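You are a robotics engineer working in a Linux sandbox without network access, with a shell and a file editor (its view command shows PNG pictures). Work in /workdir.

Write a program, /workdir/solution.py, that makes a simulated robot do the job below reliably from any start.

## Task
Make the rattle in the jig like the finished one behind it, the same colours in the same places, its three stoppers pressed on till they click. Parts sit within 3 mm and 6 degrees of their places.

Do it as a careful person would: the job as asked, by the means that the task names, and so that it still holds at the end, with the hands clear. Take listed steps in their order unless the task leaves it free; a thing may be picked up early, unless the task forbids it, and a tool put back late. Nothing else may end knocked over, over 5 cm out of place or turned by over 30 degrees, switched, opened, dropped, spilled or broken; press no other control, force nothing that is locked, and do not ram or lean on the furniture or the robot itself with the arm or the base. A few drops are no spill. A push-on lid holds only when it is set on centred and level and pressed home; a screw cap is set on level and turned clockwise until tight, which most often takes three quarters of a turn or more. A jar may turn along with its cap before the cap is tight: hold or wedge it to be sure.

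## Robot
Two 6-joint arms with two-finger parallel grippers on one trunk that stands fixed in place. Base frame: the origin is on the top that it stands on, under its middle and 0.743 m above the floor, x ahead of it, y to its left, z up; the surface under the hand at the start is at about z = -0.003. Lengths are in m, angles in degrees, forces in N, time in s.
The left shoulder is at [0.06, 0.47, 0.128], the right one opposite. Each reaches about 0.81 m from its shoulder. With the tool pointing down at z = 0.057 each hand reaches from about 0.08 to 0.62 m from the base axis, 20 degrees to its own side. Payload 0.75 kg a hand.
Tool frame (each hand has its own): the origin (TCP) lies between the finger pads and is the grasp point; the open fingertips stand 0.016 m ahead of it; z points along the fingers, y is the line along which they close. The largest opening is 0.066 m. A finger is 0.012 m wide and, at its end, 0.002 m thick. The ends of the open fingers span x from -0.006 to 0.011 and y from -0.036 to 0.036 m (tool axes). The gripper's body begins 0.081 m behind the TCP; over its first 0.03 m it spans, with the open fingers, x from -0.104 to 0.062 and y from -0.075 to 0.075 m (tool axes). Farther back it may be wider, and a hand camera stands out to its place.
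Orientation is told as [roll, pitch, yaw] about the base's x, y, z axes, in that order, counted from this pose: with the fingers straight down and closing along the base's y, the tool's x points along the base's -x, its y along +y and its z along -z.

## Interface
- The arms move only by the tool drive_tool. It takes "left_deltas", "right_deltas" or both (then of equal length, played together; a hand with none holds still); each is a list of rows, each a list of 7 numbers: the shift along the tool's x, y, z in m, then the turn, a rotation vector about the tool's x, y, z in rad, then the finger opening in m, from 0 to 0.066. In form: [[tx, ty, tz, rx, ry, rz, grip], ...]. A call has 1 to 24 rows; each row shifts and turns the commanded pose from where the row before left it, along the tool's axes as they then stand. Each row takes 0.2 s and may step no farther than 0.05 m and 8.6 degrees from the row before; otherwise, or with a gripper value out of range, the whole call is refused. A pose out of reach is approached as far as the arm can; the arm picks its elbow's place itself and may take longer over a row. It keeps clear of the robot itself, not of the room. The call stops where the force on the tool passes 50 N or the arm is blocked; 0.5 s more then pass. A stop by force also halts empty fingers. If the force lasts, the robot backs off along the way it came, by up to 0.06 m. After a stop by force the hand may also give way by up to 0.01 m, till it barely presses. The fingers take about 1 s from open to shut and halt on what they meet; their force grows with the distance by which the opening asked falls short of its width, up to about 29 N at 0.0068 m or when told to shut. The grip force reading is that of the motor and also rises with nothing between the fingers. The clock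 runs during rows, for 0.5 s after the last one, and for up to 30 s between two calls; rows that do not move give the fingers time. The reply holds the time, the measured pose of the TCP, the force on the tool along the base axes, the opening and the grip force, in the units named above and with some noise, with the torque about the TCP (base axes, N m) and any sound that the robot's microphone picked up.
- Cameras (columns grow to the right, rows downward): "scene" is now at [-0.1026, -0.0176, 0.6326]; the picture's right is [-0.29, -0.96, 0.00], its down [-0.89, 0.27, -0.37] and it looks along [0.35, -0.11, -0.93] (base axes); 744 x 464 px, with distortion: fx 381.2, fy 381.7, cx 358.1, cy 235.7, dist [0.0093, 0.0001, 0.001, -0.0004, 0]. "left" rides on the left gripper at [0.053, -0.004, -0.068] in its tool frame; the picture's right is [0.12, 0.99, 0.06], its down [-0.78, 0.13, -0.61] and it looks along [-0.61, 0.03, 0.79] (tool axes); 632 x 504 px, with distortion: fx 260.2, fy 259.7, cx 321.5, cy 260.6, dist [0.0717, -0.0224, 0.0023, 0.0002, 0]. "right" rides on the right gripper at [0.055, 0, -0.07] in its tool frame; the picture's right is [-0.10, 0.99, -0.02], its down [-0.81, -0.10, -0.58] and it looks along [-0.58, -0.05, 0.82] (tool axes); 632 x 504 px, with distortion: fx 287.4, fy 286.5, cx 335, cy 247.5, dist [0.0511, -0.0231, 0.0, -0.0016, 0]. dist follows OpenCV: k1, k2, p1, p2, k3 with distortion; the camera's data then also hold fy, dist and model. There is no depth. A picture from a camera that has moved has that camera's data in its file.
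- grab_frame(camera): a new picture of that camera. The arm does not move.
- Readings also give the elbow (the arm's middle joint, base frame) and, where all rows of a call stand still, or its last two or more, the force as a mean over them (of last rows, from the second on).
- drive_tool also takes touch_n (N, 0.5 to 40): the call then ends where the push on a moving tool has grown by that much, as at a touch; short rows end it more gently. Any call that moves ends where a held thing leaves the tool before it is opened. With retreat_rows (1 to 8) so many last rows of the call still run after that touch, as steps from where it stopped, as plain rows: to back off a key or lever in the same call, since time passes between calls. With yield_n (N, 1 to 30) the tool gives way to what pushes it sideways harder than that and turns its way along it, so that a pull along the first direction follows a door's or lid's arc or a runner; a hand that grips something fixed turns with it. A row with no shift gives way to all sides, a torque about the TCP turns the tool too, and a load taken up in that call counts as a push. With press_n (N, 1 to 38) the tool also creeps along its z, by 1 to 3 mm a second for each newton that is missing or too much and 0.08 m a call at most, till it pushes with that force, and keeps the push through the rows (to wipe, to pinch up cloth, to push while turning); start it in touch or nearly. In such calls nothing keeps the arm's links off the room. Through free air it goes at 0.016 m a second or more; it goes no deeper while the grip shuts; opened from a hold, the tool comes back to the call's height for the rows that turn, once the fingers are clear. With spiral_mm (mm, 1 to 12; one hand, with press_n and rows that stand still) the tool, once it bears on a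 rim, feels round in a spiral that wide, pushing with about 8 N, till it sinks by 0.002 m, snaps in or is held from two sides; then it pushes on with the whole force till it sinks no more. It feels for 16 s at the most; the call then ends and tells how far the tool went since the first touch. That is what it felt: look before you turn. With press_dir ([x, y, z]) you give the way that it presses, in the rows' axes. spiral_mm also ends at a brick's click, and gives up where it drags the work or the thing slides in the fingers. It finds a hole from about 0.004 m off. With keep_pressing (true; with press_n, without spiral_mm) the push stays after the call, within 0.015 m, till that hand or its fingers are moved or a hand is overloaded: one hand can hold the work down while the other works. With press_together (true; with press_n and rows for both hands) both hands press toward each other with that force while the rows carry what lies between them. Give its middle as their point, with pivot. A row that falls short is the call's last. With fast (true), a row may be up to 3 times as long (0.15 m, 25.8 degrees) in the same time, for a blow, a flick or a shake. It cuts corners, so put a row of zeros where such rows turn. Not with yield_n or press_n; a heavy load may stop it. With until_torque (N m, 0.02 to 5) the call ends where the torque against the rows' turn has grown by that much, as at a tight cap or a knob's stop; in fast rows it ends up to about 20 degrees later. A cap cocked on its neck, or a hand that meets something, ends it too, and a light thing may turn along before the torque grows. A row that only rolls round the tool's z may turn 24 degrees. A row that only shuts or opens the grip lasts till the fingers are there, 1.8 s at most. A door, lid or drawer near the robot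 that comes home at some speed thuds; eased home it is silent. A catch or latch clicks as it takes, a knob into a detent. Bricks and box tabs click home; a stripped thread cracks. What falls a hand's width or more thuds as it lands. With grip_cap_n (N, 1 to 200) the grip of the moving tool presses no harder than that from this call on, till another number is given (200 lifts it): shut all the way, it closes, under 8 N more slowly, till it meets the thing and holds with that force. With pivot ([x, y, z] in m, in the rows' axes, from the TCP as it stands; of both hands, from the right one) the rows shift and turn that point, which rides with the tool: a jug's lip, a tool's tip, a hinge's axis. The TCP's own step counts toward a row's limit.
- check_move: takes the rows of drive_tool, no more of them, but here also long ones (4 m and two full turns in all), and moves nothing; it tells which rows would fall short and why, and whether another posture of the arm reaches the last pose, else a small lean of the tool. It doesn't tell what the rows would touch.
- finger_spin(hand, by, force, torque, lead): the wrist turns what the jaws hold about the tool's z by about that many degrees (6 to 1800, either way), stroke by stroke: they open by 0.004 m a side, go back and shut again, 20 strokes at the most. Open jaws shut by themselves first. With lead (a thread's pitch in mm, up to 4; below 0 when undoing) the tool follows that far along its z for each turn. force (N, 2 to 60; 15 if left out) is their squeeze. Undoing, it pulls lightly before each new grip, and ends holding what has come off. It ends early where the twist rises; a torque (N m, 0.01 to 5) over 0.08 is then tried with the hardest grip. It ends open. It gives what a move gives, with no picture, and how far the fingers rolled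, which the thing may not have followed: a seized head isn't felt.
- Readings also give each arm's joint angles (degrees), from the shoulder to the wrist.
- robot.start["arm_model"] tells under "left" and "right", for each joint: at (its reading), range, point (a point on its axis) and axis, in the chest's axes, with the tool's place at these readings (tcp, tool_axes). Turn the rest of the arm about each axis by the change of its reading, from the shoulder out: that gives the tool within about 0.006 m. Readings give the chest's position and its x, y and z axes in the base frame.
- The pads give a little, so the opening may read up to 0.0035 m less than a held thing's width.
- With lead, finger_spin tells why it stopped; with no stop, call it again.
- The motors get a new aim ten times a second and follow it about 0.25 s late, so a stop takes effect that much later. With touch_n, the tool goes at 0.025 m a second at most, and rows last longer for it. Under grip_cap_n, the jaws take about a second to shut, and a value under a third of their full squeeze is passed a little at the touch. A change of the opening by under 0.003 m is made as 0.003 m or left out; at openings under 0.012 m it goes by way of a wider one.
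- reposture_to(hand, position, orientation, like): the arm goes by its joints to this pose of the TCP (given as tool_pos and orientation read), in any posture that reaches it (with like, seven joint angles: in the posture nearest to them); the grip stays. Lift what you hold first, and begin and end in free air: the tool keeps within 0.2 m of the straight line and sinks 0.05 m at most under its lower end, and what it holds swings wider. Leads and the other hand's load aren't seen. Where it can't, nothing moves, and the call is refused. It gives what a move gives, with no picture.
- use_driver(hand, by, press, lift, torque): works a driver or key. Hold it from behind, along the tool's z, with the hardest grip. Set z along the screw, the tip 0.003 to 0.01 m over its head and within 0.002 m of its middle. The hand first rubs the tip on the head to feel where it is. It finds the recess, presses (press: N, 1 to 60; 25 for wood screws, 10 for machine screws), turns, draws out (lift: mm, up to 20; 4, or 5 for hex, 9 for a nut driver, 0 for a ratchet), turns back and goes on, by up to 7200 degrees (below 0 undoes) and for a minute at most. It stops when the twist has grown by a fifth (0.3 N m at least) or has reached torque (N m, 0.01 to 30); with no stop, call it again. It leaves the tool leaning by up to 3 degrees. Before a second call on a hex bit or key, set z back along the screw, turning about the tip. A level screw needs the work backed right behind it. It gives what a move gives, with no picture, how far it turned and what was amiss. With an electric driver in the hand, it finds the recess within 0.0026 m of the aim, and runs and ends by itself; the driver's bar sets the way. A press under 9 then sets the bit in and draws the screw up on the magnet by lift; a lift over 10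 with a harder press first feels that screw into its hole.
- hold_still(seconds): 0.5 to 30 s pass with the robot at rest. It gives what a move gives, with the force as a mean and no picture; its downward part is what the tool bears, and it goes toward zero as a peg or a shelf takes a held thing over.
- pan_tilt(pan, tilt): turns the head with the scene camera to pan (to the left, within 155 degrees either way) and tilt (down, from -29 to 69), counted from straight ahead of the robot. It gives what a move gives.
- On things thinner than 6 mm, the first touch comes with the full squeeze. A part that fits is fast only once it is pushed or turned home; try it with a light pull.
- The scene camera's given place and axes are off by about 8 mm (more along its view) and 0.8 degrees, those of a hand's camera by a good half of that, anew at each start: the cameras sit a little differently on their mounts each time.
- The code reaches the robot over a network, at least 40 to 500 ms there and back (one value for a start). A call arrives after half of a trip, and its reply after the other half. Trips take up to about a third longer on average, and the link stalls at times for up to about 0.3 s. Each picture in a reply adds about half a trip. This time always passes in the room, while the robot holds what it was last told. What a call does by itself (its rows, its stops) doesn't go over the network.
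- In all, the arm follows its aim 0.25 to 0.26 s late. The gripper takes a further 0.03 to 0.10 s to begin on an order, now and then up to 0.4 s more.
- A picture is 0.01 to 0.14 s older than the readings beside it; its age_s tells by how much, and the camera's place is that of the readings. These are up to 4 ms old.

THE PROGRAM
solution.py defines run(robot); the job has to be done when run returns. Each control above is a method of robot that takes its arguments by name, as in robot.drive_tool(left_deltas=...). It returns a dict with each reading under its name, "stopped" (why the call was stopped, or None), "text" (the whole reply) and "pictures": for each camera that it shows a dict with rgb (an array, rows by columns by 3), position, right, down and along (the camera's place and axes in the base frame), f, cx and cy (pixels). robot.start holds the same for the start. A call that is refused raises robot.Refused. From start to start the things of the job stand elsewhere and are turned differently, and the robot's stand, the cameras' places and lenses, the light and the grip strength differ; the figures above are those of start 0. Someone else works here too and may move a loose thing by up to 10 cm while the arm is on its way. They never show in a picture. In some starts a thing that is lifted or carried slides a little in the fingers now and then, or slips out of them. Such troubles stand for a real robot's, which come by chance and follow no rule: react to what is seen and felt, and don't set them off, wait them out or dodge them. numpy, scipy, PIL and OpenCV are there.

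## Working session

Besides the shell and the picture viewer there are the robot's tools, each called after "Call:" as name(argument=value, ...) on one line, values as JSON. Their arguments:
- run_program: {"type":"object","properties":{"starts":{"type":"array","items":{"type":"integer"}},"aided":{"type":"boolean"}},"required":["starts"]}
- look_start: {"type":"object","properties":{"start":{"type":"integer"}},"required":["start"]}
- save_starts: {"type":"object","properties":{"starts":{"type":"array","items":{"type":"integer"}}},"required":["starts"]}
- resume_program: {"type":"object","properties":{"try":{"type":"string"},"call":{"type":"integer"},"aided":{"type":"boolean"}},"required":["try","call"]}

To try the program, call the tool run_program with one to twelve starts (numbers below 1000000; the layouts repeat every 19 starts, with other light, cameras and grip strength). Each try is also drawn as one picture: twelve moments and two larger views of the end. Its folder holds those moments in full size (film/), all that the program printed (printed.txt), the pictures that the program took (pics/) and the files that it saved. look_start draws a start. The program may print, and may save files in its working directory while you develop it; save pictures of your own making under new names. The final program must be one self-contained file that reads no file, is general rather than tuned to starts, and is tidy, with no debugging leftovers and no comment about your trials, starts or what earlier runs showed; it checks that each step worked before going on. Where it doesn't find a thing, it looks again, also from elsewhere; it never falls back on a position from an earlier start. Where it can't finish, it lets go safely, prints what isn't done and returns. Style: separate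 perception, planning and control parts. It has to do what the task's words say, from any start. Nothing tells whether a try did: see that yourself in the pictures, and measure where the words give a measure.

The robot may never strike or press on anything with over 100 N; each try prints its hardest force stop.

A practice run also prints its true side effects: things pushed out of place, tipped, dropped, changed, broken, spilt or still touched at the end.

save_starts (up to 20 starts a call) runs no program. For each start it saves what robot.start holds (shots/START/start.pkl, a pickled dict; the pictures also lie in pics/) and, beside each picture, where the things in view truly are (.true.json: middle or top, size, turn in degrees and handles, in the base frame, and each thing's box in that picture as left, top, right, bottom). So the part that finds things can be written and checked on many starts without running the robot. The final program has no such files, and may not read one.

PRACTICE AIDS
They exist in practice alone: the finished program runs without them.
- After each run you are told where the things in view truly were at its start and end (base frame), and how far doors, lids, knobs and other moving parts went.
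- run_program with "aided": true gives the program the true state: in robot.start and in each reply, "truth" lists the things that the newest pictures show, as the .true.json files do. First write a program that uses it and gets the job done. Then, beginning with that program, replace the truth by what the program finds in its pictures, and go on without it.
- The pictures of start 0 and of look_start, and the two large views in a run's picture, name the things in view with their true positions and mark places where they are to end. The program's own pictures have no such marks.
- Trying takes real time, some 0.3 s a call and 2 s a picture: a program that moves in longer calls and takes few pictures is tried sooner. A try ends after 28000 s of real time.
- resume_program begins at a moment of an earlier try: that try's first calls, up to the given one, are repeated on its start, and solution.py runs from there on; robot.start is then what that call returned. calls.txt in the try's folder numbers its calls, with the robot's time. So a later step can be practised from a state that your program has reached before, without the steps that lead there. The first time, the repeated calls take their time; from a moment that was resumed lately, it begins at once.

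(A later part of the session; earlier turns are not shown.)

```bash
cd /workdir && sed -n 470,900p solution.py
```

```text
    return frame(origin=[PIN_X[pin], 0, SEATS[layer]])


def stack_bodies(pose, filled):
    """The parts on a stick that holds so many on each pin, as convex bodies."""
    return [apply(pose @ seat(pin, layer), LAYERS[layer].points * 1.08)
            for pin, count in enumerate(filled) for layer in range(count)]


def jig_outline(eye, focal, filled):
    """The points of the jig's outline seen from the eye: tangents, outward ways, owners, signs."""
    pieces = []
    for owner, box in enumerate(JIG_BOXES[:5]):
        for axis, side, level in itertools.product((0, 1), repeat=3):
            along = np.arange(box[0, axis] + 2 * MM, box[1, axis] - MM, 4 * MM)
            points = np.tile([box[side, 0], box[side, 1], box[level, 2]], (len(along), 1))
            points[:, axis] = along
            pieces.append((points, np.eye(3)[axis], np.eye(3)[1 - axis] * (2 * side - 1) + UP * (2 * level - 1), owner))
    for number, x in enumerate(PIN_X):
        loop = silhouette(PIN + [x, 0, 0], eye, 50)
        bare = loop[:, 2] > np.r_[PADDLE_TOP, SEATS + [shape.half for shape in LAYERS]][filled[number]] + 3 * MM
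        pieces.append((loop[bare], unit(np.roll(loop, 1, 0) - np.roll(loop, -1, 0))[bare],
                       (loop - loop.mean(0))[bare], FIRST_PIN + number))
    ring = circle(1.0, count=10)
    pieces += [(screw + SCREW_RADIUS * ring, np.cross(UP, ring), ring, SCREW) for screw in SCREWS]
    points, tangents, outward = (np.vstack([np.broadcast_to(piece[k], piece[0].shape) for piece in pieces])
                                 for k in range(3))
    owners = np.concatenate([np.full(len(piece[0]), piece[3]) for piece in pieces])

    across = unit(np.cross(tangents, points - eye))
    outward = across * np.sign((across * outward).sum(1))[:, None]
    pixel = outward * length(points - eye)[:, None] / focal
    inside, beside, outside = (first_hit(JIG_BOXES, eye, points + k * pixel)[0] for k in (-1.5, 0.5, 3))
    signs = np.sign(JIG_WARMTH[inside] - JIG_WARMTH[outside])
    clean = (inside == owners) & (signs != 0) & (JIG_WARMTH[beside] == JIG_WARMTH[outside])
    seen = np.where(owners == SCREW, first_hit(JIG_BOXES, eye, points)[1] > 0.99, clean | (owners >= FIRST_PIN))
    seen &= (length(pixel) < 1.1 * MM) | ((owners >= 0) & (owners < FIRST_PIN))
    return points[seen], tangents[seen], outward[seen], owners[seen], signs[seen]


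def relief(boxes, levels, step):
    """A grid of points on top of some boxes and on the table around them, and how warm each should look."""
    points = plane_grid(*abs(boxes[..., :2]).max((0, 1)) + 0.016, step)
    pattern = np.full(points.shape[:2], -0.7, np.float32)
    for box, level in zip(boxes, levels):
        covered = ((points >= box[0]) & (points <= box[1]))[..., :2].all(-1)
        pattern[covered], points[covered, 2] = level, box[1, 2]
    return points, cv2.GaussianBlur(pattern, (0, 0), 0.8)


def match_from_above(view, boxes, levels, around, span, turns):
    """Find a flat pattern of warm and cool boxes near a pose: how well it matches, and its pose."""
    step = 4 * MM
    points, pattern = relief(boxes, levels, step)
    warm = cv2.GaussianBlur(warmth(view.rgb), (0, 0), 0.8)
    warm[view.hidden > 0] = np.percentile(warm, 30)
    grid = plane_grid(*points[-1, -1, :2] + span, step, boxes[0, 1, 2])
    best = (-1.0, around)
    for angle in turns:
        pose = around @ frame(turn(z=angle))
        scores = cv2.matchTemplate(view.sample(view.project(apply(pose, grid)), warm), pattern, cv2.TM_CCOEFF_NORMED)
        _, score, _, place = cv2.minMaxLoc(scores)
        if score > best[0]:
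            offset = (np.array(place) - (np.array(scores.shape[::-1]) - 1) / 2) * step
            best = (score, pose @ frame(origin=[*offset, 0]))
    return best


class Calibration:
    """A Gaussian estimate of the joints' offsets, the cameras' mounts and the jig's pose and scale."""

    JOINTS = {"left": slice(0, 6), "right": slice(6, 12)}
    MOUNT = {"left": slice(12, 18), "right": slice(18, 24), "scene": slice(24, 30)}
    JIG = slice(30, 35)
    WOBBLE = slice(35, 41)  # what the model leaves unexplained in one picture
    PLAY = slice(41, 44)  # the stick's shift along the rails, and across them at its first and its last pin

    def __init__(self, kinematics, brackets):
        self.kinematics, self.brackets = kinematics, brackets
        joints = np.radians([2.5, 0.7, 0.7, 5.0, 2.5, 3.5])
        mount = [0.8 * DEG] * 3 + [3 * MM, 3 * MM, 6 * MM]
        head = [0.8 * DEG] * 3 + [6 * MM, 6 * MM, 12 * MM]
        self.state = np.r_[np.zeros(30), 0.3, 0.0, -4 * MM, 0.0, 1.0]
        self.covariance = np.diag(np.r_[joints, joints, mount, mount, head, 0.3, 0.3, 5 * MM, 1.0, 0.05] ** 2)
        self.play = np.zeros(3)
        self.filled = [0, 0, 0]  # how many parts are on each pin

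    @property
    def scale(self):
        return self.state[34]

    @property
    def table(self):
        return self.state[32]

    def offsets(self, side):
        return self.state[self.JOINTS[side]]

    def jig(self, values=None):
        """The jig's frame, with its scale."""
        x, y, z, yaw, scale = (self.state if values is None else values)[self.JIG]
        return frame(turn(z=yaw) * scale, [x, y, z])

    def stick(self, play=None):
        """The stick's frame within the jig's."""
        x, first, last = self.play if play is None else play
        angle = (last - first) / np.ptp(PIN_X)
        return frame(turn(z=angle), [x, first - angle * PIN_X[0], 0])

    def mount(self, name, values):
        return self.brackets.get(name, np.eye(4)) @ twist(values[self.MOUNT[name]])

    def carrier(self, view, values):
        """The true pose of the tool or the head that carries a camera."""
        if view.name == "scene":
            return view.nominal
        return self.kinematics[view.name].forward(view.joints + values[self.JOINTS[view.name]])

    def place(self, view):
        """Give a view the best known poses of its camera and its tool."""
        if view.name != "scene":
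            view.joints = self.kinematics[view.name].inverse(view.nominal @ invert(self.brackets[view.name]))
        view.tool = self.carrier(view, self.state)
        view.pose = view.tool @ self.mount(view.name, self.state)

    def learn_from_fingers(self, views):
        """Correct a hand camera's mount by the open fingers' outline, which alone stays sharp in the views' mean."""
        view = views[0].without([])
        view.rgb, opening = np.mean([one.rgb for one in views], 0), np.mean([one.opening for one in views])
        edges = [(TIP_FRONT, TIP_BACK - TIP_FRONT, [0, -1, 1], 10), (TIP_BACK, 0.04 * BACK_EDGE, [-1, -1, 0], 20),
                 (TIP_OUTER, 0.018 * OUTER_EDGE, [1, 0, 1], 16)]
        finger = np.concatenate([[(start + [0, opening / 2, 0] + share * way, way, out)
                                  for share in np.linspace(0.12, 0.88, count)] for start, way, out, count in edges])
        points, tangents, outward = np.concatenate([finger, finger * [1, -1, 1]]).transpose(1, 0, 2)

        def to_pixels(values, some):
            return view.pixels(apply(invert(self.mount(view.name, values)), some))

        def measure(values, reach):
            found, drop = find_edges(view, to_pixels(values, points), normals, reach, lambda c: -brightness(c))
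            return len(points), lambda v: ((to_pixels(v, points) - found) * normals).sum(1)[drop > 0.1]

        normals = outward_normals(lambda some: to_pixels(self.state, some), points, tangents, outward)
        fit = fit_outline(measure, self.state, self.state, self.covariance, (14, 7, 4, 3))
        if fit.quality > 0.75:
            self.state, self.covariance = fit.values, fit.covariance
        return fit.quality > 0.75

    def learn_from_jig(self, view, rough=None, needed=0.6):
        """Fit the jig's edges, from a rough state if one is given; gives the stick's frame if enough are met."""
        wobble = [0.15 * DEG] * 3 + [0.5 * MM] * 3 if view.name != "scene" else [0.2 * DEG] * 3 + [3 * MM] * 3
        mean = np.r_[self.state, np.zeros(6), self.play]
        covariance = block_diag(self.covariance, np.diag(np.r_[wobble, [0.4 * MM] * 3] ** 2))

        def seen_from_camera(values):
            camera = self.carrier(view, values) @ twist(values[self.WOBBLE]) @ self.mount(view.name, values)
            return invert(camera) @ self.jig(values)

        def measure(values, reach):
            pose = seen_from_camera(values)
            outline = jig_outline(invert(pose)[:3, 3], view.focal[0], self.filled)
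            pixels = view.pixels(apply(pose, outline[0]))
            uncovered = view.without(stack_bodies(view.pose @ pose, self.filled)).shows(pixels)
            shown = np.where(outline[3] >= FIRST_PIN, view.shows(pixels), uncovered)
            if shown.sum() < 40:
                return 0, None
            points, tangents, outward, owners, signs = (column[shown] for column in outline)
            normals = outward_normals(lambda some: view.pixels(apply(pose, some)), points, tangents, outward)
            pins, screws = (owners >= FIRST_PIN)[:, None], (owners == SCREW)[:, None]

            def to_pixels(v):
                moved = np.where(pins, apply(self.stick(v[self.PLAY]), points), points)
                return view.pixels(apply(seen_from_camera(v), moved))

            def inwardness(colours):
                steel = -length(chroma(colours)) - 0.3 * glare(colours)
                wood = warmth(colours) + 0.2 * glare(colours) * (owners > 0)[:, None]
                return np.select([pins, screws], [steel, 0.4 * brightness(colours)], signs[:, None] * wood)

            found, drop = find_edges(view, to_pixels(values), normals, reach, inwardness, 0.15 * pins)
            return len(points), lambda v: ((to_pixels(v) - found) * normals).sum(1)[drop > 0.04]

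        if rough is None:
            fit = fit_outline(measure, mean, mean, covariance, (4, 3, 2) if view.name == "scene" else (10, 6, 4, 3))
        else:
            fit = fit_outline(measure, np.r_[rough, mean[35:]], mean, covariance, (24, 16, 10, 6, 4, 3))
        if fit.quality < needed or fit.matched < 50:
            return None
        self.state, self.covariance = fit.values[:35], fit.covariance[:35, :35]
        self.play = np.clip(fit.values[self.PLAY], -STICK_PLAY, STICK_PLAY)
        self.place(view)
        return view.pose @ seen_from_camera(fit.values) @ self.stick()

    def find_jig(self, view, needed):
        """Search the head camera's whole picture for the jig."""
        score, pose = match_from_above(view, JIG_BOXES[:7], JIG_WARMTH, frame(origin=[0.25, 0.0, self.table]),
                                       0.4, np.arange(0, 360, 4) * DEG)
        if score < 0.6:
            return False
        self.state[[30, 31, 33]] = *pose[:2, 3], heading(pose[:, 0])
        return self.learn_from_jig(view, None, needed) is not None

    def search_jig(self, view):
        """A likely state in which the jig's wood lies on warm pixels, found by ever finer random steps."""
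        points, pattern = relief(JIG_BOXES[:7], JIG_WARMTH, 6 * MM)
        warm = cv2.GaussianBlur(warmth(view.rgb), (0, 0), 2.0)

        def to_pixels(values):
            camera = self.carrier(view, values) @ self.mount(view.name, values)
            return view.pixels(apply(invert(camera) @ self.jig(values), points.reshape(-1, 3)))

        best, dice = self.state, np.random.default_rng(0)
        for spread in np.geomspace(1.3, 0.1, 12):
            states = np.vstack([best, dice.multivariate_normal(best, spread ** 2 * self.covariance, 120)])
            pixels = np.array([to_pixels(values) for values in states])
            seen, meant = (np.ma.array(levels, mask=~view.shows(pixels)).anom(1).filled(0)
                           for levels in np.broadcast_arrays(view.sample(pixels, warm), pattern.ravel()))
            best = states[((seen * meant).sum(1) / (length(seen) + 0.1) / (length(meant) + 3)).argmax()]
        return best

    def track_jig(self, view, needed=0.52, first=False):
        """The stick's frame in a hand's view, searched for if it is not where expected; else None."""
        stick = None if first else self.learn_from_jig(view, None, needed)
        return self.learn_from_jig(view, self.search_jig(view), needed + 0.1) if stick is None else stick


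def finger_bodies(view):
    """The convex pieces of both fingers, in the base frame."""
    return [apply(view.tool, (piece + [0, view.opening / 2, 0]) * [1, way, 1])
            for piece in (BLADE, KNUCKLE) for way in (1, -1)]


# ======================================================================================
# Perception: the parts
# ======================================================================================

GREY_AS_ORANGE, WOOD_AS_ORANGE = 0.5, 0.85  # how much like orange these look


def likeness(colour, colours):
    """How much like a thing of this colour pixels look: about 1 more on it than beside it."""
    red, green = np.moveaxis(chroma(colours), -1, 0)
    blue = np.maximum(-2 * (red + green) - 0.4, 0)
    if "sunlit" in colour:  # half bleached and half in the shade, it is known by its edges alone
        return np.zeros_like(blue)
    if colour == "white":
        return 0.7 * np.log(colours.min(-1) + 12) - 0.8 * np.maximum(red + green, 0)
    if colour in ("black", "shaded white"):
        return -0.7 * np.log(colours.max(-1) + 12) - 0.7 * blue
    bleached = np.clip((colours[..., :2].min(-1) - 195) / 80, 0, 0.4)
    level = {"red": 3 * (red - 0.7 * abs(green) - 0.04), "green": 4 * np.minimum(-red, green),
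             "yellow": 2.5 * (green - 2 * abs(red)) + 0.2 + bleached, "blue": blue, "wood": 4 * warmth(colours),
             "orange": 3.5 * np.minimum(red, 2 * green - red + 0.15) + GREY_AS_ORANGE}[colour]
    return np.maximum(level, 0)


def likeness_picture(view, colour):
    if colour not in view.cache:
        view.cache[colour] = likeness(colour, cv2.GaussianBlur(view.rgb, (0, 0), 1.0))
    return view.cache[colour]


def best_places(scores, points, apart):
    peaks = (scores > 0.08) & (scores == cv2.dilate(scores, np.ones((2 * apart + 1,) * 2)))
    return sorted(zip(scores[peaks], points[peaks]), key=lambda spot: -spot[0])


def find_spots(view, colour, plane, half):
    """The places on a level plane that stand out like a part of this colour, the best first."""
    if "sunlit" in colour:
        return (find_holes if shape_of(colour) is BEAD else find_rims)(view, plane, half)
    step = 2 * MM
    points = apply(plane, plane_grid(*half, step))
    pixels = view.project(points)
    level = view.sample(pixels, likeness_picture(view, colour))
    radius = shape_of(colour).radius / step
    if colour == "orange":
        level = np.maximum(level, WOOD_AS_ORANGE)
    elif colour == "white":  # the dark hole is filled in
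        level = cv2.morphologyEx(level, cv2.MORPH_CLOSE, cv2.getStructuringElement(cv2.MORPH_ELLIPSE, (5, 5)))
    smooth = cv2.GaussianBlur(level, (0, 0), 0.8)
    rings = (circle(size, count=12)[:, :2] for size in (0.5 * radius, radius + 3.5))
    within, around = (np.sort([shift_image(smooth, way, order=0, mode="nearest") for way in ring], 0) for ring in rings)
    return best_places((within[:9].mean(0) - around[7:11].mean(0)) * view.shows(pixels), points, round(1.3 * radius))


def find_rims(view, plane, half):
    """The places on a level plane at which two round edges show like those of a stopper, the best first."""
    points = apply(plane, plane_grid(*half, MM))
    scores = view.shows(view.project(points)).astype(np.float32)
    for radius, height in STOPPER_RIMS:
        image = tones(view.sample(view.project(points + UP * height)))
        inner, outer = (np.array([cv2.getRectSubPix(image, image.shape[1::-1], tuple(way[:2] + np.divide(half, MM)))
                                  for way in circle(radius / MM + side, count=16)]) for side in (-0.8, 1.0))
        scores *= np.sqrt(np.minimum(length(inner - outer), 0.4).mean(0))
    return best_places(scores, points, 10)


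def find_holes(view, plane, half):
    """The places on a level plane at which a dark hole shows in a pale top like a white bead's, the best first."""
    points = apply(plane, plane_grid(*half, MM))
    pixels = view.project(points + UP * BEAD.half)
    level = view.sample(pixels, likeness_picture(view, "white"))
    paleness = level - 2 * length(chroma(view.sample(pixels)))
    around = np.min([shift_image(paleness, way[:2], order=0, mode="nearest") for way in circle(5, count=12)], 0)
    return best_places((around - level) * view.shows(pixels), points, 10)


def loop_in_picture(view, pose, loop):
    """The pixels of a closed loop given in a thing's frame, and its outward normals."""
    pixels = view.project(apply(pose, loop))
    normals = unit((np.roll(pixels, 1, 0) - np.roll(pixels, -1, 0))[:, ::-1] * [-1, 1])
    return pixels, normals * np.sign(((pixels - pixels.mean(0)) * normals).sum())


def top_shown(view, pose):
    """How squarely a thing's top faces the camera: from 1 to -1."""
    return unit(apply(invert(pose), view.pose[:3, 3]))[2]


def outline_of(view, shape, pose):
    return silhouette(shape.points, apply(invert(pose), view.pose[:3, 3]), 64 if shape.radius < 0.02 else 150)


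def outline_contrast(view, thing, offsets=np.zeros((1, 1, 2))):
    """How much more like a thing it looks just inside its outline than outside, for each shift of it."""
    pixels, normals = loop_in_picture(view, thing.pose, outline_of(view, thing.shape, thing.pose))
    if "sunlit" in thing.colour:
        step = length(np.subtract(*(tones(view.sample(pixels + offsets + way * normals)) for way in (-1.5, 1.5))))
    else:
        level = likeness_picture(view, thing.colour)
        step = np.subtract(*(view.sample(pixels + offsets + way * normals, level) for way in (-3, 3)))
    shown = view.shows(pixels + offsets)
    return (np.clip(step, -0.5, 0.5) * shown).sum(1) / np.maximum(shown.sum(1), 0.6 * len(pixels))


def fit_thing(view, thing, turns, shifts, search):
    """Fit a thing to a view: the thing in its new pose, scored by the share of its outline that is met.

    turns and shifts tell by how much it may have moved, about and along the base's axes; search is
    how far away it is looked for. Blur and glare swell an outline, so that is fitted as well.
    """
    shape = thing.shape

    def posed(values):
        return frame(turn(*values[:3]) @ thing.pose[:3, :3], thing.centre + values[3:6])

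    def edges(pixels, normals, reach):
        return find_edges(view, pixels, normals, reach, lambda colours: likeness(thing.colour, colours), 0.4)

    def measure(values, reach):
        loops = [(outline_of(view, shape, posed(values)), edges, 0.5 if shape.ring else 1.0, 1)]
        if shape.ring and top_shown(view, posed(values)) > 0.35:
            loops.append((circle(shape.ring, shape.half, 32), functools.partial(find_ridges, view), 2.0, 0))
        if thing.colour == "sunlit orange" and top_shown(view, posed(values)) > 0.5:
            loops.append((circle(*STOPPER_RIMS[0], 32), edges, 1.0, 0))
        tried, matches = 0, []
        for points, finder, weight, swelling in loops:
            pixels, normals = loop_in_picture(view, posed(values), points)
            found, strength = finder(pixels + swelling * values[6] * normals, normals, reach)
            sought = view.shows(pixels) & np.isfinite(strength)
            used = sought & (strength > 0.07)
            tried += sought.sum()
            if used.sum() < 0.2 * sought.sum() - 2:  # without its ring, a bottle top is not top side up
                return 0, None
            matches.append((points[used], found[used], weight * normals[used], np.full(used.sum(), weight * swelling)))
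        points, found, normals, swelling = (np.concatenate(column) for column in zip(*matches))
        return tried, lambda v: ((view.project(apply(posed(v), points)) - found) * normals).sum(1) + swelling * v[6]

    if apply(invert(view.pose), thing.centre)[2] < 0.03:
        return Thing(thing.colour, thing.pose)
    span = search * view.focal[0] / length(thing.centre - view.pose[:3, 3])
    offsets = plane_grid(span, span, 2)[..., :2].reshape(-1, 1, 2)
    scores = outline_contrast(view, thing, offsets) * (1 - 0.15 * length(offsets[:, 0]) / (span + 2))
    outline = outline_of(view, shape, thing.pose)
    expected = view.project(apply(thing.pose, outline))
    target, weights = expected + offsets[scores.argmax()], view.shows(expected)[:, None] / 3
    start = np.r_[np.zeros(6), 0.8 * (thing.colour == "white")]
    covariance = np.diag(np.r_[turns * np.ones(3), shifts * np.ones(3), 0.7] ** 2)
    covariance[3:6, 3:6] += thing.spread
    rough, _ = solve(lambda v: ((view.project(apply(posed(v), outline)) - target) * weights).ravel(),
                     start, start, covariance, 100.0)
    fit = fit_outline(measure, rough, start, covariance, (4, 3, 2) if "sunlit" in thing.colour else (7, 5, 3, 3))
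    return Thing(thing.colour, posed(fit.values), fit.matched / max(fit.tried, 30), fit.covariance[3:6, 3:6])


def refit(view, part, turns, shifts, search, needed=0.5):
    """A known part fitted anew, where it is expected or a little way off, or None."""
    best = Thing(part.colour, part.pose)
    for look, span in itertools.product([part.colour] + ["shaded white"] * (part.colour == "white"), (search, 0)):
        found = fit_thing(view, replace(part, colour=look), turns, shifts, span)
        if found.score > best.score and outline_contrast(view, found)[0] > 0.04:
            best = found
        if best.score > 0.85:
            break
    else:
        found = fit_thing(view, replace(part, colour=f"sunlit {part.colour}"), turns, shifts, 0)
        found.score -= 0.05 if part.shape is STOPPER and best.score < 0.65 else 0.15  # any edge counts for it
        best = max(best, found, key=lambda thing: thing.score)
    return replace(best, colour=part.colour) if best.score > needed else None


def inner_pixels(view, part):
    pixels = view.project(apply(part.pose, outline_of(view, part.shape, part.pose)))
    return np.vstack([pixels + share * (pixels.mean(0) - pixels) for share in (0.15, 0.35, 0.55)])


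def mere_ring(view, bead):
    """Whether what was fitted as a bead is only the ring on a bottle top, with that top's colour inside it."""
    colours = view.sample(inner_pixels(view, bead))
    return np.median(length(chroma(colours)) - likeness("blue", colours)) > 0.18


def holed(view, part):
    """Whether a dark hole shows in a part's top."""
    rings = (apply(part.pose, circle(share * part.shape.radius, part.shape.half)) for share in (0.15, 0.55))
    middle, around = (brightness(view.sample(view.project(ring))) for ring in rings)
    return np.percentile(middle, 20) < np.median(around) - 0.25


def pale(view, part):
    """Whether a part is light and without colour."""
    colours = view.sample(inner_pixels(view, part))
    return np.median(colours.min(-1)) > 110 and np.percentile(length(chroma(colours)), 60) < 0.05


def recognised(view, part):
    """How surely a fitted outline is a part of its colour: up to 1, or 0 if too doubtful."""
    inside, upright = inner_pixels(view, part), abs(part.axis[2]) > 0.98
    sureness = (part.score + outline_contrast(view, part)[0]) / 1.5
    needed = 0.77 if not upright else 0.62 if part.shape is BEAD else 0.7
```

```bash
cd /workdir && sed -n 900,1345p solution.py
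```

```text
    needed = 0.77 if not upright else 0.62 if part.shape is BEAD else 0.7
    if sureness < needed or view.shows(inside).mean() < 0.6:
        return 0
    if part.shape is CAP:
        return sureness * (abs(top_shown(view, part.pose)) > 0.35)
    hue = np.median(warmth(view.sample(inside[view.shows(inside)])))
    bluer_than_table = hue < np.percentile(warmth(view.rgb[::4, ::4]), 15) - 0.05
    return sureness * {"blue": bluer_than_table, "black": hue < 0.2 and not bluer_than_table,
                       "white": abs(hue) < 0.14 and (holed(view, part) or not upright),
                       "sunlit white": pale(view, part) and holed(view, part),
                       "orange": hue > 0.3, "sunlit orange": hue > 0.04 and not holed(view, part)}[part.colour]


def locate_part(view, colour, point, scale, fallen):
    """The part that stands or lies near a point, or None. Only one that may have fallen is tried upside down."""
    def fitted(rotation, turns):
        search = 2 * MM if "sunlit" in colour else 7 * MM
        return fit_thing(view, Thing(colour, frame(rotation * scale, point)), np.radians(turns), 10 * MM, search)

    best = fitted(np.eye(3), 1.5)
    if best.score < 0.9 and "sunlit" not in colour:
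        tilt, turns = (18, 6) if SHAPES[colour] is CAP else (90, [1.5, 1.5, 25])
        others = [(fitted(turn(z=angle * DEG) @ turn(y=tilt * DEG), turns), 0.08) for angle in range(0, 360, 40)]
        if fallen and SHAPES[colour] is not BEAD:
            others.append((fitted(turn(y=np.pi), 1.5), 0.16 if SHAPES[colour].ring else 0.08))
        other, handicap = max(others, key=lambda entry: entry[0].score - entry[1])
        best = other if other.score > max(best.score + handicap, 0.7) else best
    best.score = recognised(view, best) * (abs(best.centre - point)[2] < 25 * MM)
    return best if best.score else None


# ======================================================================================
# Perception: the map of the table
# ======================================================================================

SEEN_ONCE, SEEN_TWICE, JUST_HANDLED = 1, 2, 4  # added to the score of a part on the map


def name_colours(samples):
    """The colours of the parts on each pin, by samples of them; the kit has two tops and one bead of each colour."""
    def hue(place):
        tints = chroma(samples[place])
        return wrap(heading(length(tints) @ tints) - 70 * DEG)

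    def paleness(pin):
        return np.percentile(samples[pin, 1], 40, 0).min() / np.median(samples[pin, 3], 0).max()

    tops = sorted(itertools.product(range(3), (0, 2)), key=hue)
    *dark, white = sorted(range(3), key=paleness)
    black, blue = sorted(dark, key=lambda pin: -np.median(warmth(samples[pin, 1])))
    names = dict(zip(tops + [(white, 1), (black, 1), (blue, 1)],
                     ("red", "red", "yellow", "yellow", "green", "green", "white", "black", "blue")))
    return tuple(tuple(names.get((pin, layer), "orange") for layer in range(4)) for pin in range(3))


class Bench:
    """What is known of the things on the table."""

    def __init__(self, calibration):
        self.calibration = calibration
        self.stand_from_jig = None
        self.boards = []
        self.parts = []  # the loose ones, and spots that may be some
        self.missing = None  # the colour of a part that is not where it should be

    @property
    def ground(self):
        """The jig's frame without its scale."""
        jig = self.calibration.jig()
        return frame(jig[:3, :3] / self.calibration.scale, jig[:3, 3])

    @property
    def stand(self):
        return self.ground @ self.stand_from_jig

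    @property
    def rest(self):
        """The frame of the place on the handle where a bottle top changes hands."""
        return self.calibration.jig() @ self.calibration.stick() @ frame(origin=REST)

    def find_stand(self, view, needed=0.15):
        """Look behind the jig for the row of three stoppers on the finished rattle."""
        known = self.stand_from_jig is not None
        around = self.stand_from_jig if known else frame(origin=[0, 0.25, 0])
        shifts = plane_grid(*(0.03, 0.04) if known else (0.1, 0.07), 2 * MM)
        blur = 1.0 if view.name == "scene" else 5.0
        level = cv2.GaussianBlur(np.maximum(likeness_picture(view, "orange"), GREY_AS_ORANGE), (0, 0), blur)

        def orange(pin, aside):
            pixels = view.project(apply(self.ground, apply(around @ ON_STAND @ seat(pin, 3), [aside, 0, 0]) + shifts))
            return np.where(view.shows(pixels), view.sample(pixels, level), np.nan)

        scores = np.cbrt(np.prod([np.fmax(orange(pin, 0) - np.maximum(orange(pin, 0.025), orange(pin, -0.025)), 0)
                                  for pin in range(3)], 0))
        if scores.max() < needed:
            return False
        self.stand_from_jig = shifted(around, shifts.reshape(-1, 3)[scores.argmax()])
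        return True

    def read_pattern(self, view):
        """The finished rattle's colours, pin by pin from the bottom up, or None."""
        samples = {}
        for pin in range(3):
            guess = Thing("orange", self.stand @ ON_STAND @ seat(pin, 3))
            stopper = fit_thing(view, guess, 0.5 * DEG, 4 * MM, 10 * MM)
            front = heading(apply(invert(stopper.pose), view.pose[:3, 3])) + np.linspace(-1.1, 1.1, 21)
            for layer, height in enumerate(SEATS - SEATS[3] - [0, 3 * MM, 0, 0]):
                points = [turn(z=angle) @ [0.95 * LAYERS[layer].radius, 0, height] for angle in front]
                pixels = view.project(apply(stopper.pose, points))
                if stopper.score < 0.5 or view.shows(pixels).mean() < 0.6:
                    return None
                samples[pin, layer] = view.sample(pixels[view.shows(pixels)])
        return name_colours(samples)

    def open_table(self, view):
        """A copy of a view that hides the mounted parts, and the stand and the robot's feet above a part's height."""
        stand, feet = (np.maximum(boxes, [-np.inf, -np.inf, 30 * MM])
                       for boxes in (STAND, FEET + np.array([[1, 1, 0], [-1, -1, 0]]) * 9 * MM))
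        bodies = [apply(self.stand, corners(box)) for box in stand] + [corners(box) for box in feet]
        return view.without(bodies + stack_bodies(self.calibration.jig(), self.calibration.filled), 1)

    def find_boards(self, view):
        jig = self.calibration.jig()
        view, self.boards = self.open_table(view).without([apply(jig, corners(PLATE))], 0), []
        for _ in range(2):
            score, pose = match_from_above(view, BOARD[None], [1], jig, 0.55, np.arange(0, 180, 4) * DEG)
            if score > 0.65:
                board = fit_thing(view, Thing("wood", pose), [1e-4, 1e-4, 3 * DEG], [0.01, 0.01, 1e-4], 4 * MM)
                self.boards.append(board)
                view.hide(board.points, 0)
        return len(self.boards) == 2

    def spot_parts(self, view):
        """Take the likeliest spots of each colour in a head camera's view for the loose parts."""
        view = self.open_table(view)
        plane = frame(origin=[0.2, 0, self.calibration.table + 14 * MM])
        self.parts = [Thing(colour, frame(np.eye(3) * self.calibration.scale, point), min(score, 1.0))
                      for colour in COLOURS for score, point in find_spots(view, colour, plane, (0.45, 0.68))[:4]]

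    def examine(self, views, point):
        """Bring the map up to date around a point by two views from near by; gives the parts seen in both."""
        views = [self.open_table(view) for view in views]
        for number, board in enumerate(self.boards):
            if length(board.centre - point) < 0.16:
                found = fit_thing(views[0], board, [1e-4, 1e-4, 3 * DEG], [0.01, 0.01, 2 * MM], 20 * MM)
                found.pose[2, 3] = self.calibration.table
                self.boards[number] = found if found.score > 0.6 else board
        plane = frame(origin=[*point[:2], self.calibration.table + 14 * MM])
        seen = []
        for look, (first, second) in itertools.product(LOOKS, (views, views[::-1])):
            colour = look.split()[-1]
            leads = [(part.score - SEEN_ONCE, part.centre) for part in self.parts
                     if part.colour == colour and length(part.centre - point) < 0.03]
            for score, spot in find_spots(first, look, plane, (0.15, 0.15))[:4] + leads:
                known = [part.score for part in seen
                         if part.colour == colour and length((part.centre - spot)[:2]) < 12 * MM]
                if max(known, default=0) > SEEN_TWICE + 0.88 * (look == colour) or score < 0.12:
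                    continue
                part = locate_part(first, look, spot, self.calibration.scale, colour == self.missing)
                if part is not None:
                    again = fit_thing(second, part, np.radians([1.5, 1.5, 10]), 0.7 * MM, 12 * MM)
                    sureness = recognised(second, again)
                    again.score, part.score = SEEN_TWICE + (part.score + sureness) / 2, SEEN_ONCE + part.score
                    seen.append(replace(again if sureness else part, colour=colour))
        unseen = [part for part in self.parts if length(part.centre - point) > 0.1 or not any(
            view.shows(view.project(part.centre + circle(part.radius + 5 * MM))).all() for view in views)]
        self.parts = []
        for part in sorted(seen, key=lambda part: -part.score) + unseen:
            if all(length((part.centre - kept.centre)[:2]) > kept.radius + 5 * MM for kept in self.parts):
                self.parts.append(part)
        return [part for part in self.parts if part in seen and part.score > SEEN_TWICE]

    def obstacles(self, spare=None):
        """All that stands on the table, but for one part, as rows of x, y, yaw, half sizes, rounding and top.

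        A doubtful spot on the jig is taken for a piece of the jig.
        """
        def block(pose, box):
            middle, half = apply(pose, box.mean(0)), length(pose[:3, 0]) * (box[1] - box[0]) / 2
            return [*middle[:2], heading(pose[:, 0]), *half[:2], 0, middle[2] + half[2]]

        def post(point, radius, height):
            return [*point[:2], 0, 0, 0, radius, point[2] + height]

        jig = self.calibration.jig()
        rows = [block(np.eye(4), box) for box in (*FEET, *FITTINGS)] + [block(jig, box) for box in JIG_BOXES]
        for arm in self.calibration.kinematics.values():
            rows += [post(arm.shoulder * [1, 1, 0], *step) for step in TURRET]
        rows += [block(self.stand, box) for box in (*STAND, BEYOND_STAND) if self.stand_from_jig is not None]
        rows += [post(body.mean(0), np.ptp(body[:, 0]) / 2, np.ptp(body[:, 2]) / 2)
                 for body in stack_bodies(jig, self.calibration.filled)]
        radius, height = PEDESTAL if spare and spare.shape is CAP else PEG
        for board in self.boards:
            rows += [block(board.pose, BOARD)] + [post(peg, radius, height) for peg in apply(board.pose, BOARD_PEGS)
                                                  if not spare or length((peg - spare.centre)[:2]) > 2 * radius]
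        rows += [post(part.centre, part.radius, part.half) for part in self.parts if part is not spare
                 and (part.score > SEEN_TWICE or (abs(apply(invert(jig), part.centre)) > PLATE[1])[:2].any())]
        return np.array(rows)


# ======================================================================================
# Planning
# ======================================================================================

TIP = (TIP_FRONT + TIP_BACK) / 2
PAD = TIP - 4.5 * MM * UP  # where the middle of a held part lies in the tool's frame
FINGER_POINTS = np.array([[x, y, 16 - up] for up in (0, 3, 6, 9, 13, 18, 24, 32, 42)
                          for x in np.linspace(-3 - 0.16 * up, 8 + 0.27 * up, 4) for y in (0, 2 + 0.27 * up)]) * MM
PALM_POINTS = np.vstack([[[x, y, -81] for x in np.linspace(-104, 62, 7) for y in np.linspace(-75, 75, 7)],
                         corners(np.array([[35, -30, -130], [80, 30, -66]])),
                         circle(60, -150, 8), circle(60, -220, 8)]) * MM
DRAG = 0.025  # half the stroke that turns a bottle top over
HEAD_POSES = ((0.0, 60.0), (-30.0, 66.0), (30.0, 66.0), (0.0, 50.0))  # pan and tilt in degrees
SWERVES = np.radians(sorted(np.arange(-180, 180, 7.5), key=abs))
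PITCHES = np.radians([0, -8, 8, -15, 15, -22, 22, -28, 28, -34, 34, -40, 40, 45])


def hand_pose(point, yaw, pitch=0.0, own=PAD):
    """The tool facing along yaw, its fingers swung forward by pitch, with its own point at a point."""
    rotation = turn(z=yaw) @ turn(y=-pitch) @ FINGERS_DOWN
    return frame(rotation, point - rotation @ own)


def backed_off(pose, rise):
    """The tool drawn back along its fingers till it is so much higher."""
    return shifted(pose, pose[:3, 2] * rise / pose[2, 2])


def facing(pose):
    return heading(pose[:, 1]) - 90 * DEG


def level_distances(points, obstacles):
    """The distance of each point from each obstacle as seen from above; negative inside."""
    x, y, yaw, half_x, half_y, rounding, _ = obstacles.T
    offset = (points[:, :1] - x + 1j * (points[:, 1:2] - y)) * np.exp(-1j * yaw)
    along, across = abs(offset.real) - half_x, abs(offset.imag) - half_y
    return np.hypot(np.maximum(along, 0), np.maximum(across, 0)) + np.minimum(np.maximum(along, across), 0) - rounding


@dataclass
class Grasp:
    pose: np.ndarray
    opening: float
    cost: float
    pinch: bool  # the fingertips cannot get under the rim of a bottle top
    rough: bool  # it only serves to get the part out of a tight place


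class Planner:
    """Chooses poses and paths that the arms can reach and that keep clear of the things."""

    def __init__(self, bench):
        self.bench, self.calibration = bench, bench.calibration

    def shoulder(self, side):
        return self.calibration.kinematics[side].shoulder

    def bearing(self, side, point):
        return heading(point - self.shoulder(side))

    def outward(self, side, point, angle):
        """The rotation that swings the fingers away from the shoulder."""
        return turn(*angle * np.cross(turn(z=self.bearing(side, point))[:, 0], UP))

    def reaches(self, side, pose, rise=0.0):
        kinematics, offsets = self.calibration.kinematics[side], self.calibration.offsets(side)
        wrist = apply(pose, -kinematics.links[2] * UP)
        return (length((wrist - kinematics.shoulder)[:2]) > 0.13
                and abs(wrap(facing(pose) - self.bearing(side, wrist))) < 155 * DEG
                and all(kinematics.slack(kinematics.inverse(shifted(pose, UP * up)) - offsets) > 0
                        for up in {0.0, rise}))

    def gaps(self, pose, opening, obstacles):
        """The room around each point of the hand, less a margin that grows away from the fingertips."""
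        finger = np.vstack([FINGER_POINTS, KNUCKLE]) + [0, opening / 2, 0]
        own = np.vstack([finger, finger * [1, -1, 1], PALM_POINTS])
        points = apply(pose, own)
        room = np.maximum(level_distances(points, obstacles), points[:, 2:] - obstacles[:, 6]).min(1)
        return np.minimum(room, points[:, 2] - self.calibration.table) - 0.08 * (TIP_Z - own[:, 2])

    def free(self, side, pose):
        return self.reaches(side, pose, 0.02) and self.gaps(pose, MAX_OPENING, self.bench.obstacles()).min() > 15 * MM

    def swing(self, side, start, goal, tuck):
        """A path around the shoulder, drawn in by tuck half way."""
        shoulder = self.shoulder(side) * [1, 1, 0]
        ends, leans = [], []
        for pose in (start, goal):
            radius, bearing = length((pose[:3, 3] - shoulder)[:2]), self.bearing(side, pose[:3, 3])
            ends.append([radius, pose[2, 3], bearing, bearing + wrap(facing(pose) - bearing)])
            leans.append(frame(turn(z=-facing(pose)) @ pose[:3, :3]))
        steps = abs(np.subtract(*ends)) / [0.035, 0.035, 4 * DEG, 7.5 * DEG]
        path = []
        for share in np.linspace(0, 1, int(steps.max() + tuck / 0.03) + 3):
            radius, height, bearing, yaw = np.average(ends, 0, [1 - share, share])
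            point = shoulder + turn(z=bearing) @ [radius - tuck * np.sin(np.pi * share), 0, height]
            path.append(frame(turn(z=yaw) @ blend(*leans, share)[:3, :3], point))
        return path

    def hop(self, side, start, goal, opening):
        """The lowest clear path that rises, swings across and comes to rest over the goal, or None."""
        obstacles = self.bench.obstacles()

        def clear(pose):
            return self.reaches(side, pose) and all(
                self.gaps(shifted(pose, -20 * MM * UP), width, obstacles).min() > 0
                and self.gaps(pose, width, obstacles)[:len(FINGER_POINTS)].min() > 20 * MM for width in (0.0, opening))

        for height, tuck in itertools.product(self.calibration.table + np.arange(0.06, 0.27, 0.015), (0, 0.06, 0.14)):
            first, last = (shifted(pose, UP * max(height - pose[2, 3], 0)) for pose in (start, goal))
            path = self.swing(side, first, last, tuck)
            if all(clear(pose) for pose in path[:0:-1]):
                return path + [last, last]
        return None

    def drawn_in(self, side, bearing, radius=0.2):
        return hand_pose(self.shoulder(side) + turn(z=bearing) @ [radius, 0, 0.1], bearing)

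    def route(self, side, start, goal, opening):
        """A clear path, if need be by way of poses near the shoulder, or None."""
        hubs = [self.drawn_in(side, self.bearing(side, pose[:3, 3])) for pose in (start, goal)]
        for stops in ([], hubs[:1], hubs[1:], hubs):
            legs = [self.hop(side, *ends, opening) for ends in zip([start, *stops], [*stops, goal])]
            if all(legs):
                return sum(legs, [])
        return None

    def parkings(self, side):
        inward = -np.sign(self.shoulder(side)[1])
        poses = (self.drawn_in(side, inward * bearing) for bearing in np.radians([0, 15, -15, 30, -30, 45, 60, 75, 90]))
        return (pose for pose in poses if self.free(side, pose))

    def viewpoints(self, side, point, yaw, height, behind, aside):
        """Poses with the camera so high over a point, and so far behind and beside it, facing about along yaw."""
        camera = self.calibration.brackets[side][:3, 3]
        choices = itertools.product(np.arange(-180, 180, 15) * DEG, np.arange(-16, 50, 8) * DEG, (0, 0.03, 0.07))
        for swerve, lean, rise in sorted(choices, key=lambda c: abs(c[0]) + 3 * abs(c[1]) + 20 * c[2]):
            leaning = self.outward(side, point, lean) @ turn(z=yaw + swerve)
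            sight, rotation = leaning @ [behind, aside, -height - rise], leaning @ FINGERS_DOWN
            pose = frame(rotation, point + sight * (height + rise) / min(sight[2], -0.01) - rotation @ camera)
            if self.free(side, pose):
                yield pose

    def threading_side(self):
        middle = apply(self.calibration.jig(), [PIN_X[1], 0, 0])
        return min(SIDES, key=lambda side: length(middle - self.shoulder(side)))

    def on_rest(self, point):
        return (abs(apply(invert(self.bench.rest), point) - 3 * MM * UP) < [0.02, 0.012, 0.008]).all()

    def side_for(self, point, now=None):
        """The arm that takes a part at a point: the threading one if it reaches it."""
        side = self.threading_side()
        reach = {name: length((point - self.shoulder(name))[:2]) - 0.02 * (name == now) for name in SIDES}
        near = reach[side] < (0.58 if now in (None, side) else 0.55)
        return side if near or self.on_rest(point) else min(reach, key=reach.get)

    def grip_point(self, part):
        """A part's middle; on the handle the fingers must close about the handle's middle."""
        if not self.on_rest(part.centre):
            return part.centre
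        return apply(self.bench.rest, apply(invert(self.bench.rest), part.centre) * [1, 0, 1])

    def grasps(self, side, part, yaw_now, rough):
        """The ways to take a part, the best first: across its axis and top toward the palm, unless rough."""
        point, obstacles, grasps = self.grip_point(part), self.bench.obstacles(part), []
        distances, foot = level_distances(part.centre[None], obstacles)[0], part.points[:, 2].min()
        under = (distances < 0) & (obstacles[:, 6] < foot + 8 * MM)
        bearing, sunk = self.bearing(side, point), max(foot, self.calibration.table, *obstacles[under, 6]) - foot
        depths = [(part.half - 3.5 * MM, False)]
        if part.shape is CAP and part.axis[2] > 0:
            depths = [(6.5 * MM, False), (part.half, True)]
        if rough:  # what seems to overlap the part must in truth be a little farther off
            obstacles[:, 5] -= np.clip(part.radius - distances, 0, 8 * MM) * (obstacles[:, 6] > part.centre[2])
            depths = depths if part.shape is CAP else [(3 * MM, False), (-1 * MM, False)]
        ahead = heading(part.axis) if abs(part.axis[2]) < 0.98 else heading(self.bench.rest[:, 0])
        for yaw, pitch, (depth, pinch) in itertools.product(ahead + SWERVES, PITCHES, depths):
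            pose = hand_pose(point, yaw, pitch, TIP - depth * UP)
            _, across, along = part.axis @ pose[:3, :3]
            if (abs(across) > 0.1 and not rough) or not self.reaches(side, pose, 0.06):
                continue
            tilt = np.arccos(np.clip(abs(along) if part.shape is BEAD else -along, -1, 1))
            askew = np.sin(2 * np.arcsin(min(abs(across), 1)))
            awkward = 6 * askew - depth / MM if rough else 8 * tilt + tilt ** 4
            tested = shifted(pose, UP * (0 if depth > 6 * MM else 3 * MM + sunk))
            shut = self.gaps(tested, 2 * part.radius, obstacles)
            for slack in (14 * MM, 8 * MM):
                gaps = np.minimum(shut, self.gaps(tested, 2 * part.radius + slack, obstacles))
                cost = (np.exp(-gaps / (2.5 * MM)).sum() / 3 - 60 * slack + awkward + 100 * pinch
                        + 0.1 * abs(wrap(yaw - bearing)) + 0.3 * abs(wrap(yaw - yaw_now)))
                opening = 2 * (part.radius + length(point - part.centre)) + slack
                grasps += [Grasp(pose, opening, cost, pinch, rough)] * int(gaps.min() > 0)
        return sorted(grasps, key=lambda grasp: grasp.cost)

    def carries(self, side, held, point, yaw, lean, room=0.0):
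        """Tool poses that hold a part with its foot at a point, facing about along yaw.

        The part is as upright as the hand's reach and the things around allow, and leans by no more
        than is given; one that is held by its ends stays as it is. The hand keeps so much room on all sides.
        """
        righting = turn_vector(turn_between(FINGERS_DOWN @ held.axis, UP)) * (abs(held.axis[1]) < 0.5)
        obstacles = self.bench.obstacles() + [0, 0, 0, 0, 0, room, 0]
        for angle, swerve in sorted(itertools.product(np.linspace(0, lean, int(lean / (3.5 * DEG)) + 2), SWERVES),
                                    key=lambda choice: 15 * choice[0] + 3 * choice[0] ** 4 + abs(choice[1])):
            eased = turn(*unit(righting) * max(length(righting) - angle, 0))
            for rotation in (turn(z=yaw + swerve) @ eased,
                             self.outward(side, point, min(angle, 30 * DEG)) @ turn(z=yaw + swerve) @ turn(*righting)):
                pose = frame(rotation @ FINGERS_DOWN, point) @ frame(origin=-held.centre)
                pose = shifted(pose, UP * max(point[2] - apply(pose, held.points)[:, 2].min(),
                                              self.calibration.table - apply(pose, BLADE)[:, 2].min()))
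                if self.reaches(side, pose, 0.025) and all(
                        self.gaps(shifted(pose, UP * 2 * MM), 2 * held.radius + slack, obstacles).min() > 0
                        for slack in (0, 12 * MM)):
                    yield pose
                    break

    def sweep(self, shape):
        """Places to look at all over the table, those near where such parts are kept first."""
        points = plane_grid(0.52, 0.26, 0.13, 14 * MM).reshape(-1, 3)
        return apply(self.bench.ground, points[np.argsort(length(points - [-0.3 if shape is CAP else 0.3, 0, 0]))])

    def free_spots(self, side):
        """A few bare places on the table within easy reach of this arm and of the threading one, the best first."""
        points = (plane_grid(0.3, 0.6, 0.02) + [0.25, 0, self.calibration.table]).reshape(-1, 3)
        obstacles = self.bench.obstacles()
        room = level_distances(points, obstacles)
        reach = np.max([length((points - self.shoulder(name))[:, :2]) for name in (side, self.threading_side())], 0)
        away = length(points - self.bench.ground[:3, 3])
        merit = np.minimum(room - np.clip(obstacles[:, 6], 0, 0.08), 0.07).min(1) - 0.1 * abs(reach - 0.38) - 0.1 * away
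        usable = (room.min(1) > 0.03) & (reach > 0.22) & (reach < 0.55) & (away < 0.35)
        return points[usable][np.argsort(-merit[usable])][:18:3]

    def on_table(self, side, held):
        """Tool poses that stand a part on a free spot."""
        for lean, spot in itertools.product((30 * DEG, 130 * DEG), self.free_spots(side)):
            yield from self.carries(side, held, spot, self.bearing(side, spot), lean)

    def on_edge(self, side, held):
        """Tool poses in which the edge of an upturned bottle top would reach well under a free spot."""
        for spot in self.free_spots(side):
            yaw = self.bearing(side, spot) + 90 * DEG
            yield from self.carries(side, held, spot - 11 * MM * UP, yaw, 125 * DEG, DRAG)


# ======================================================================================
```

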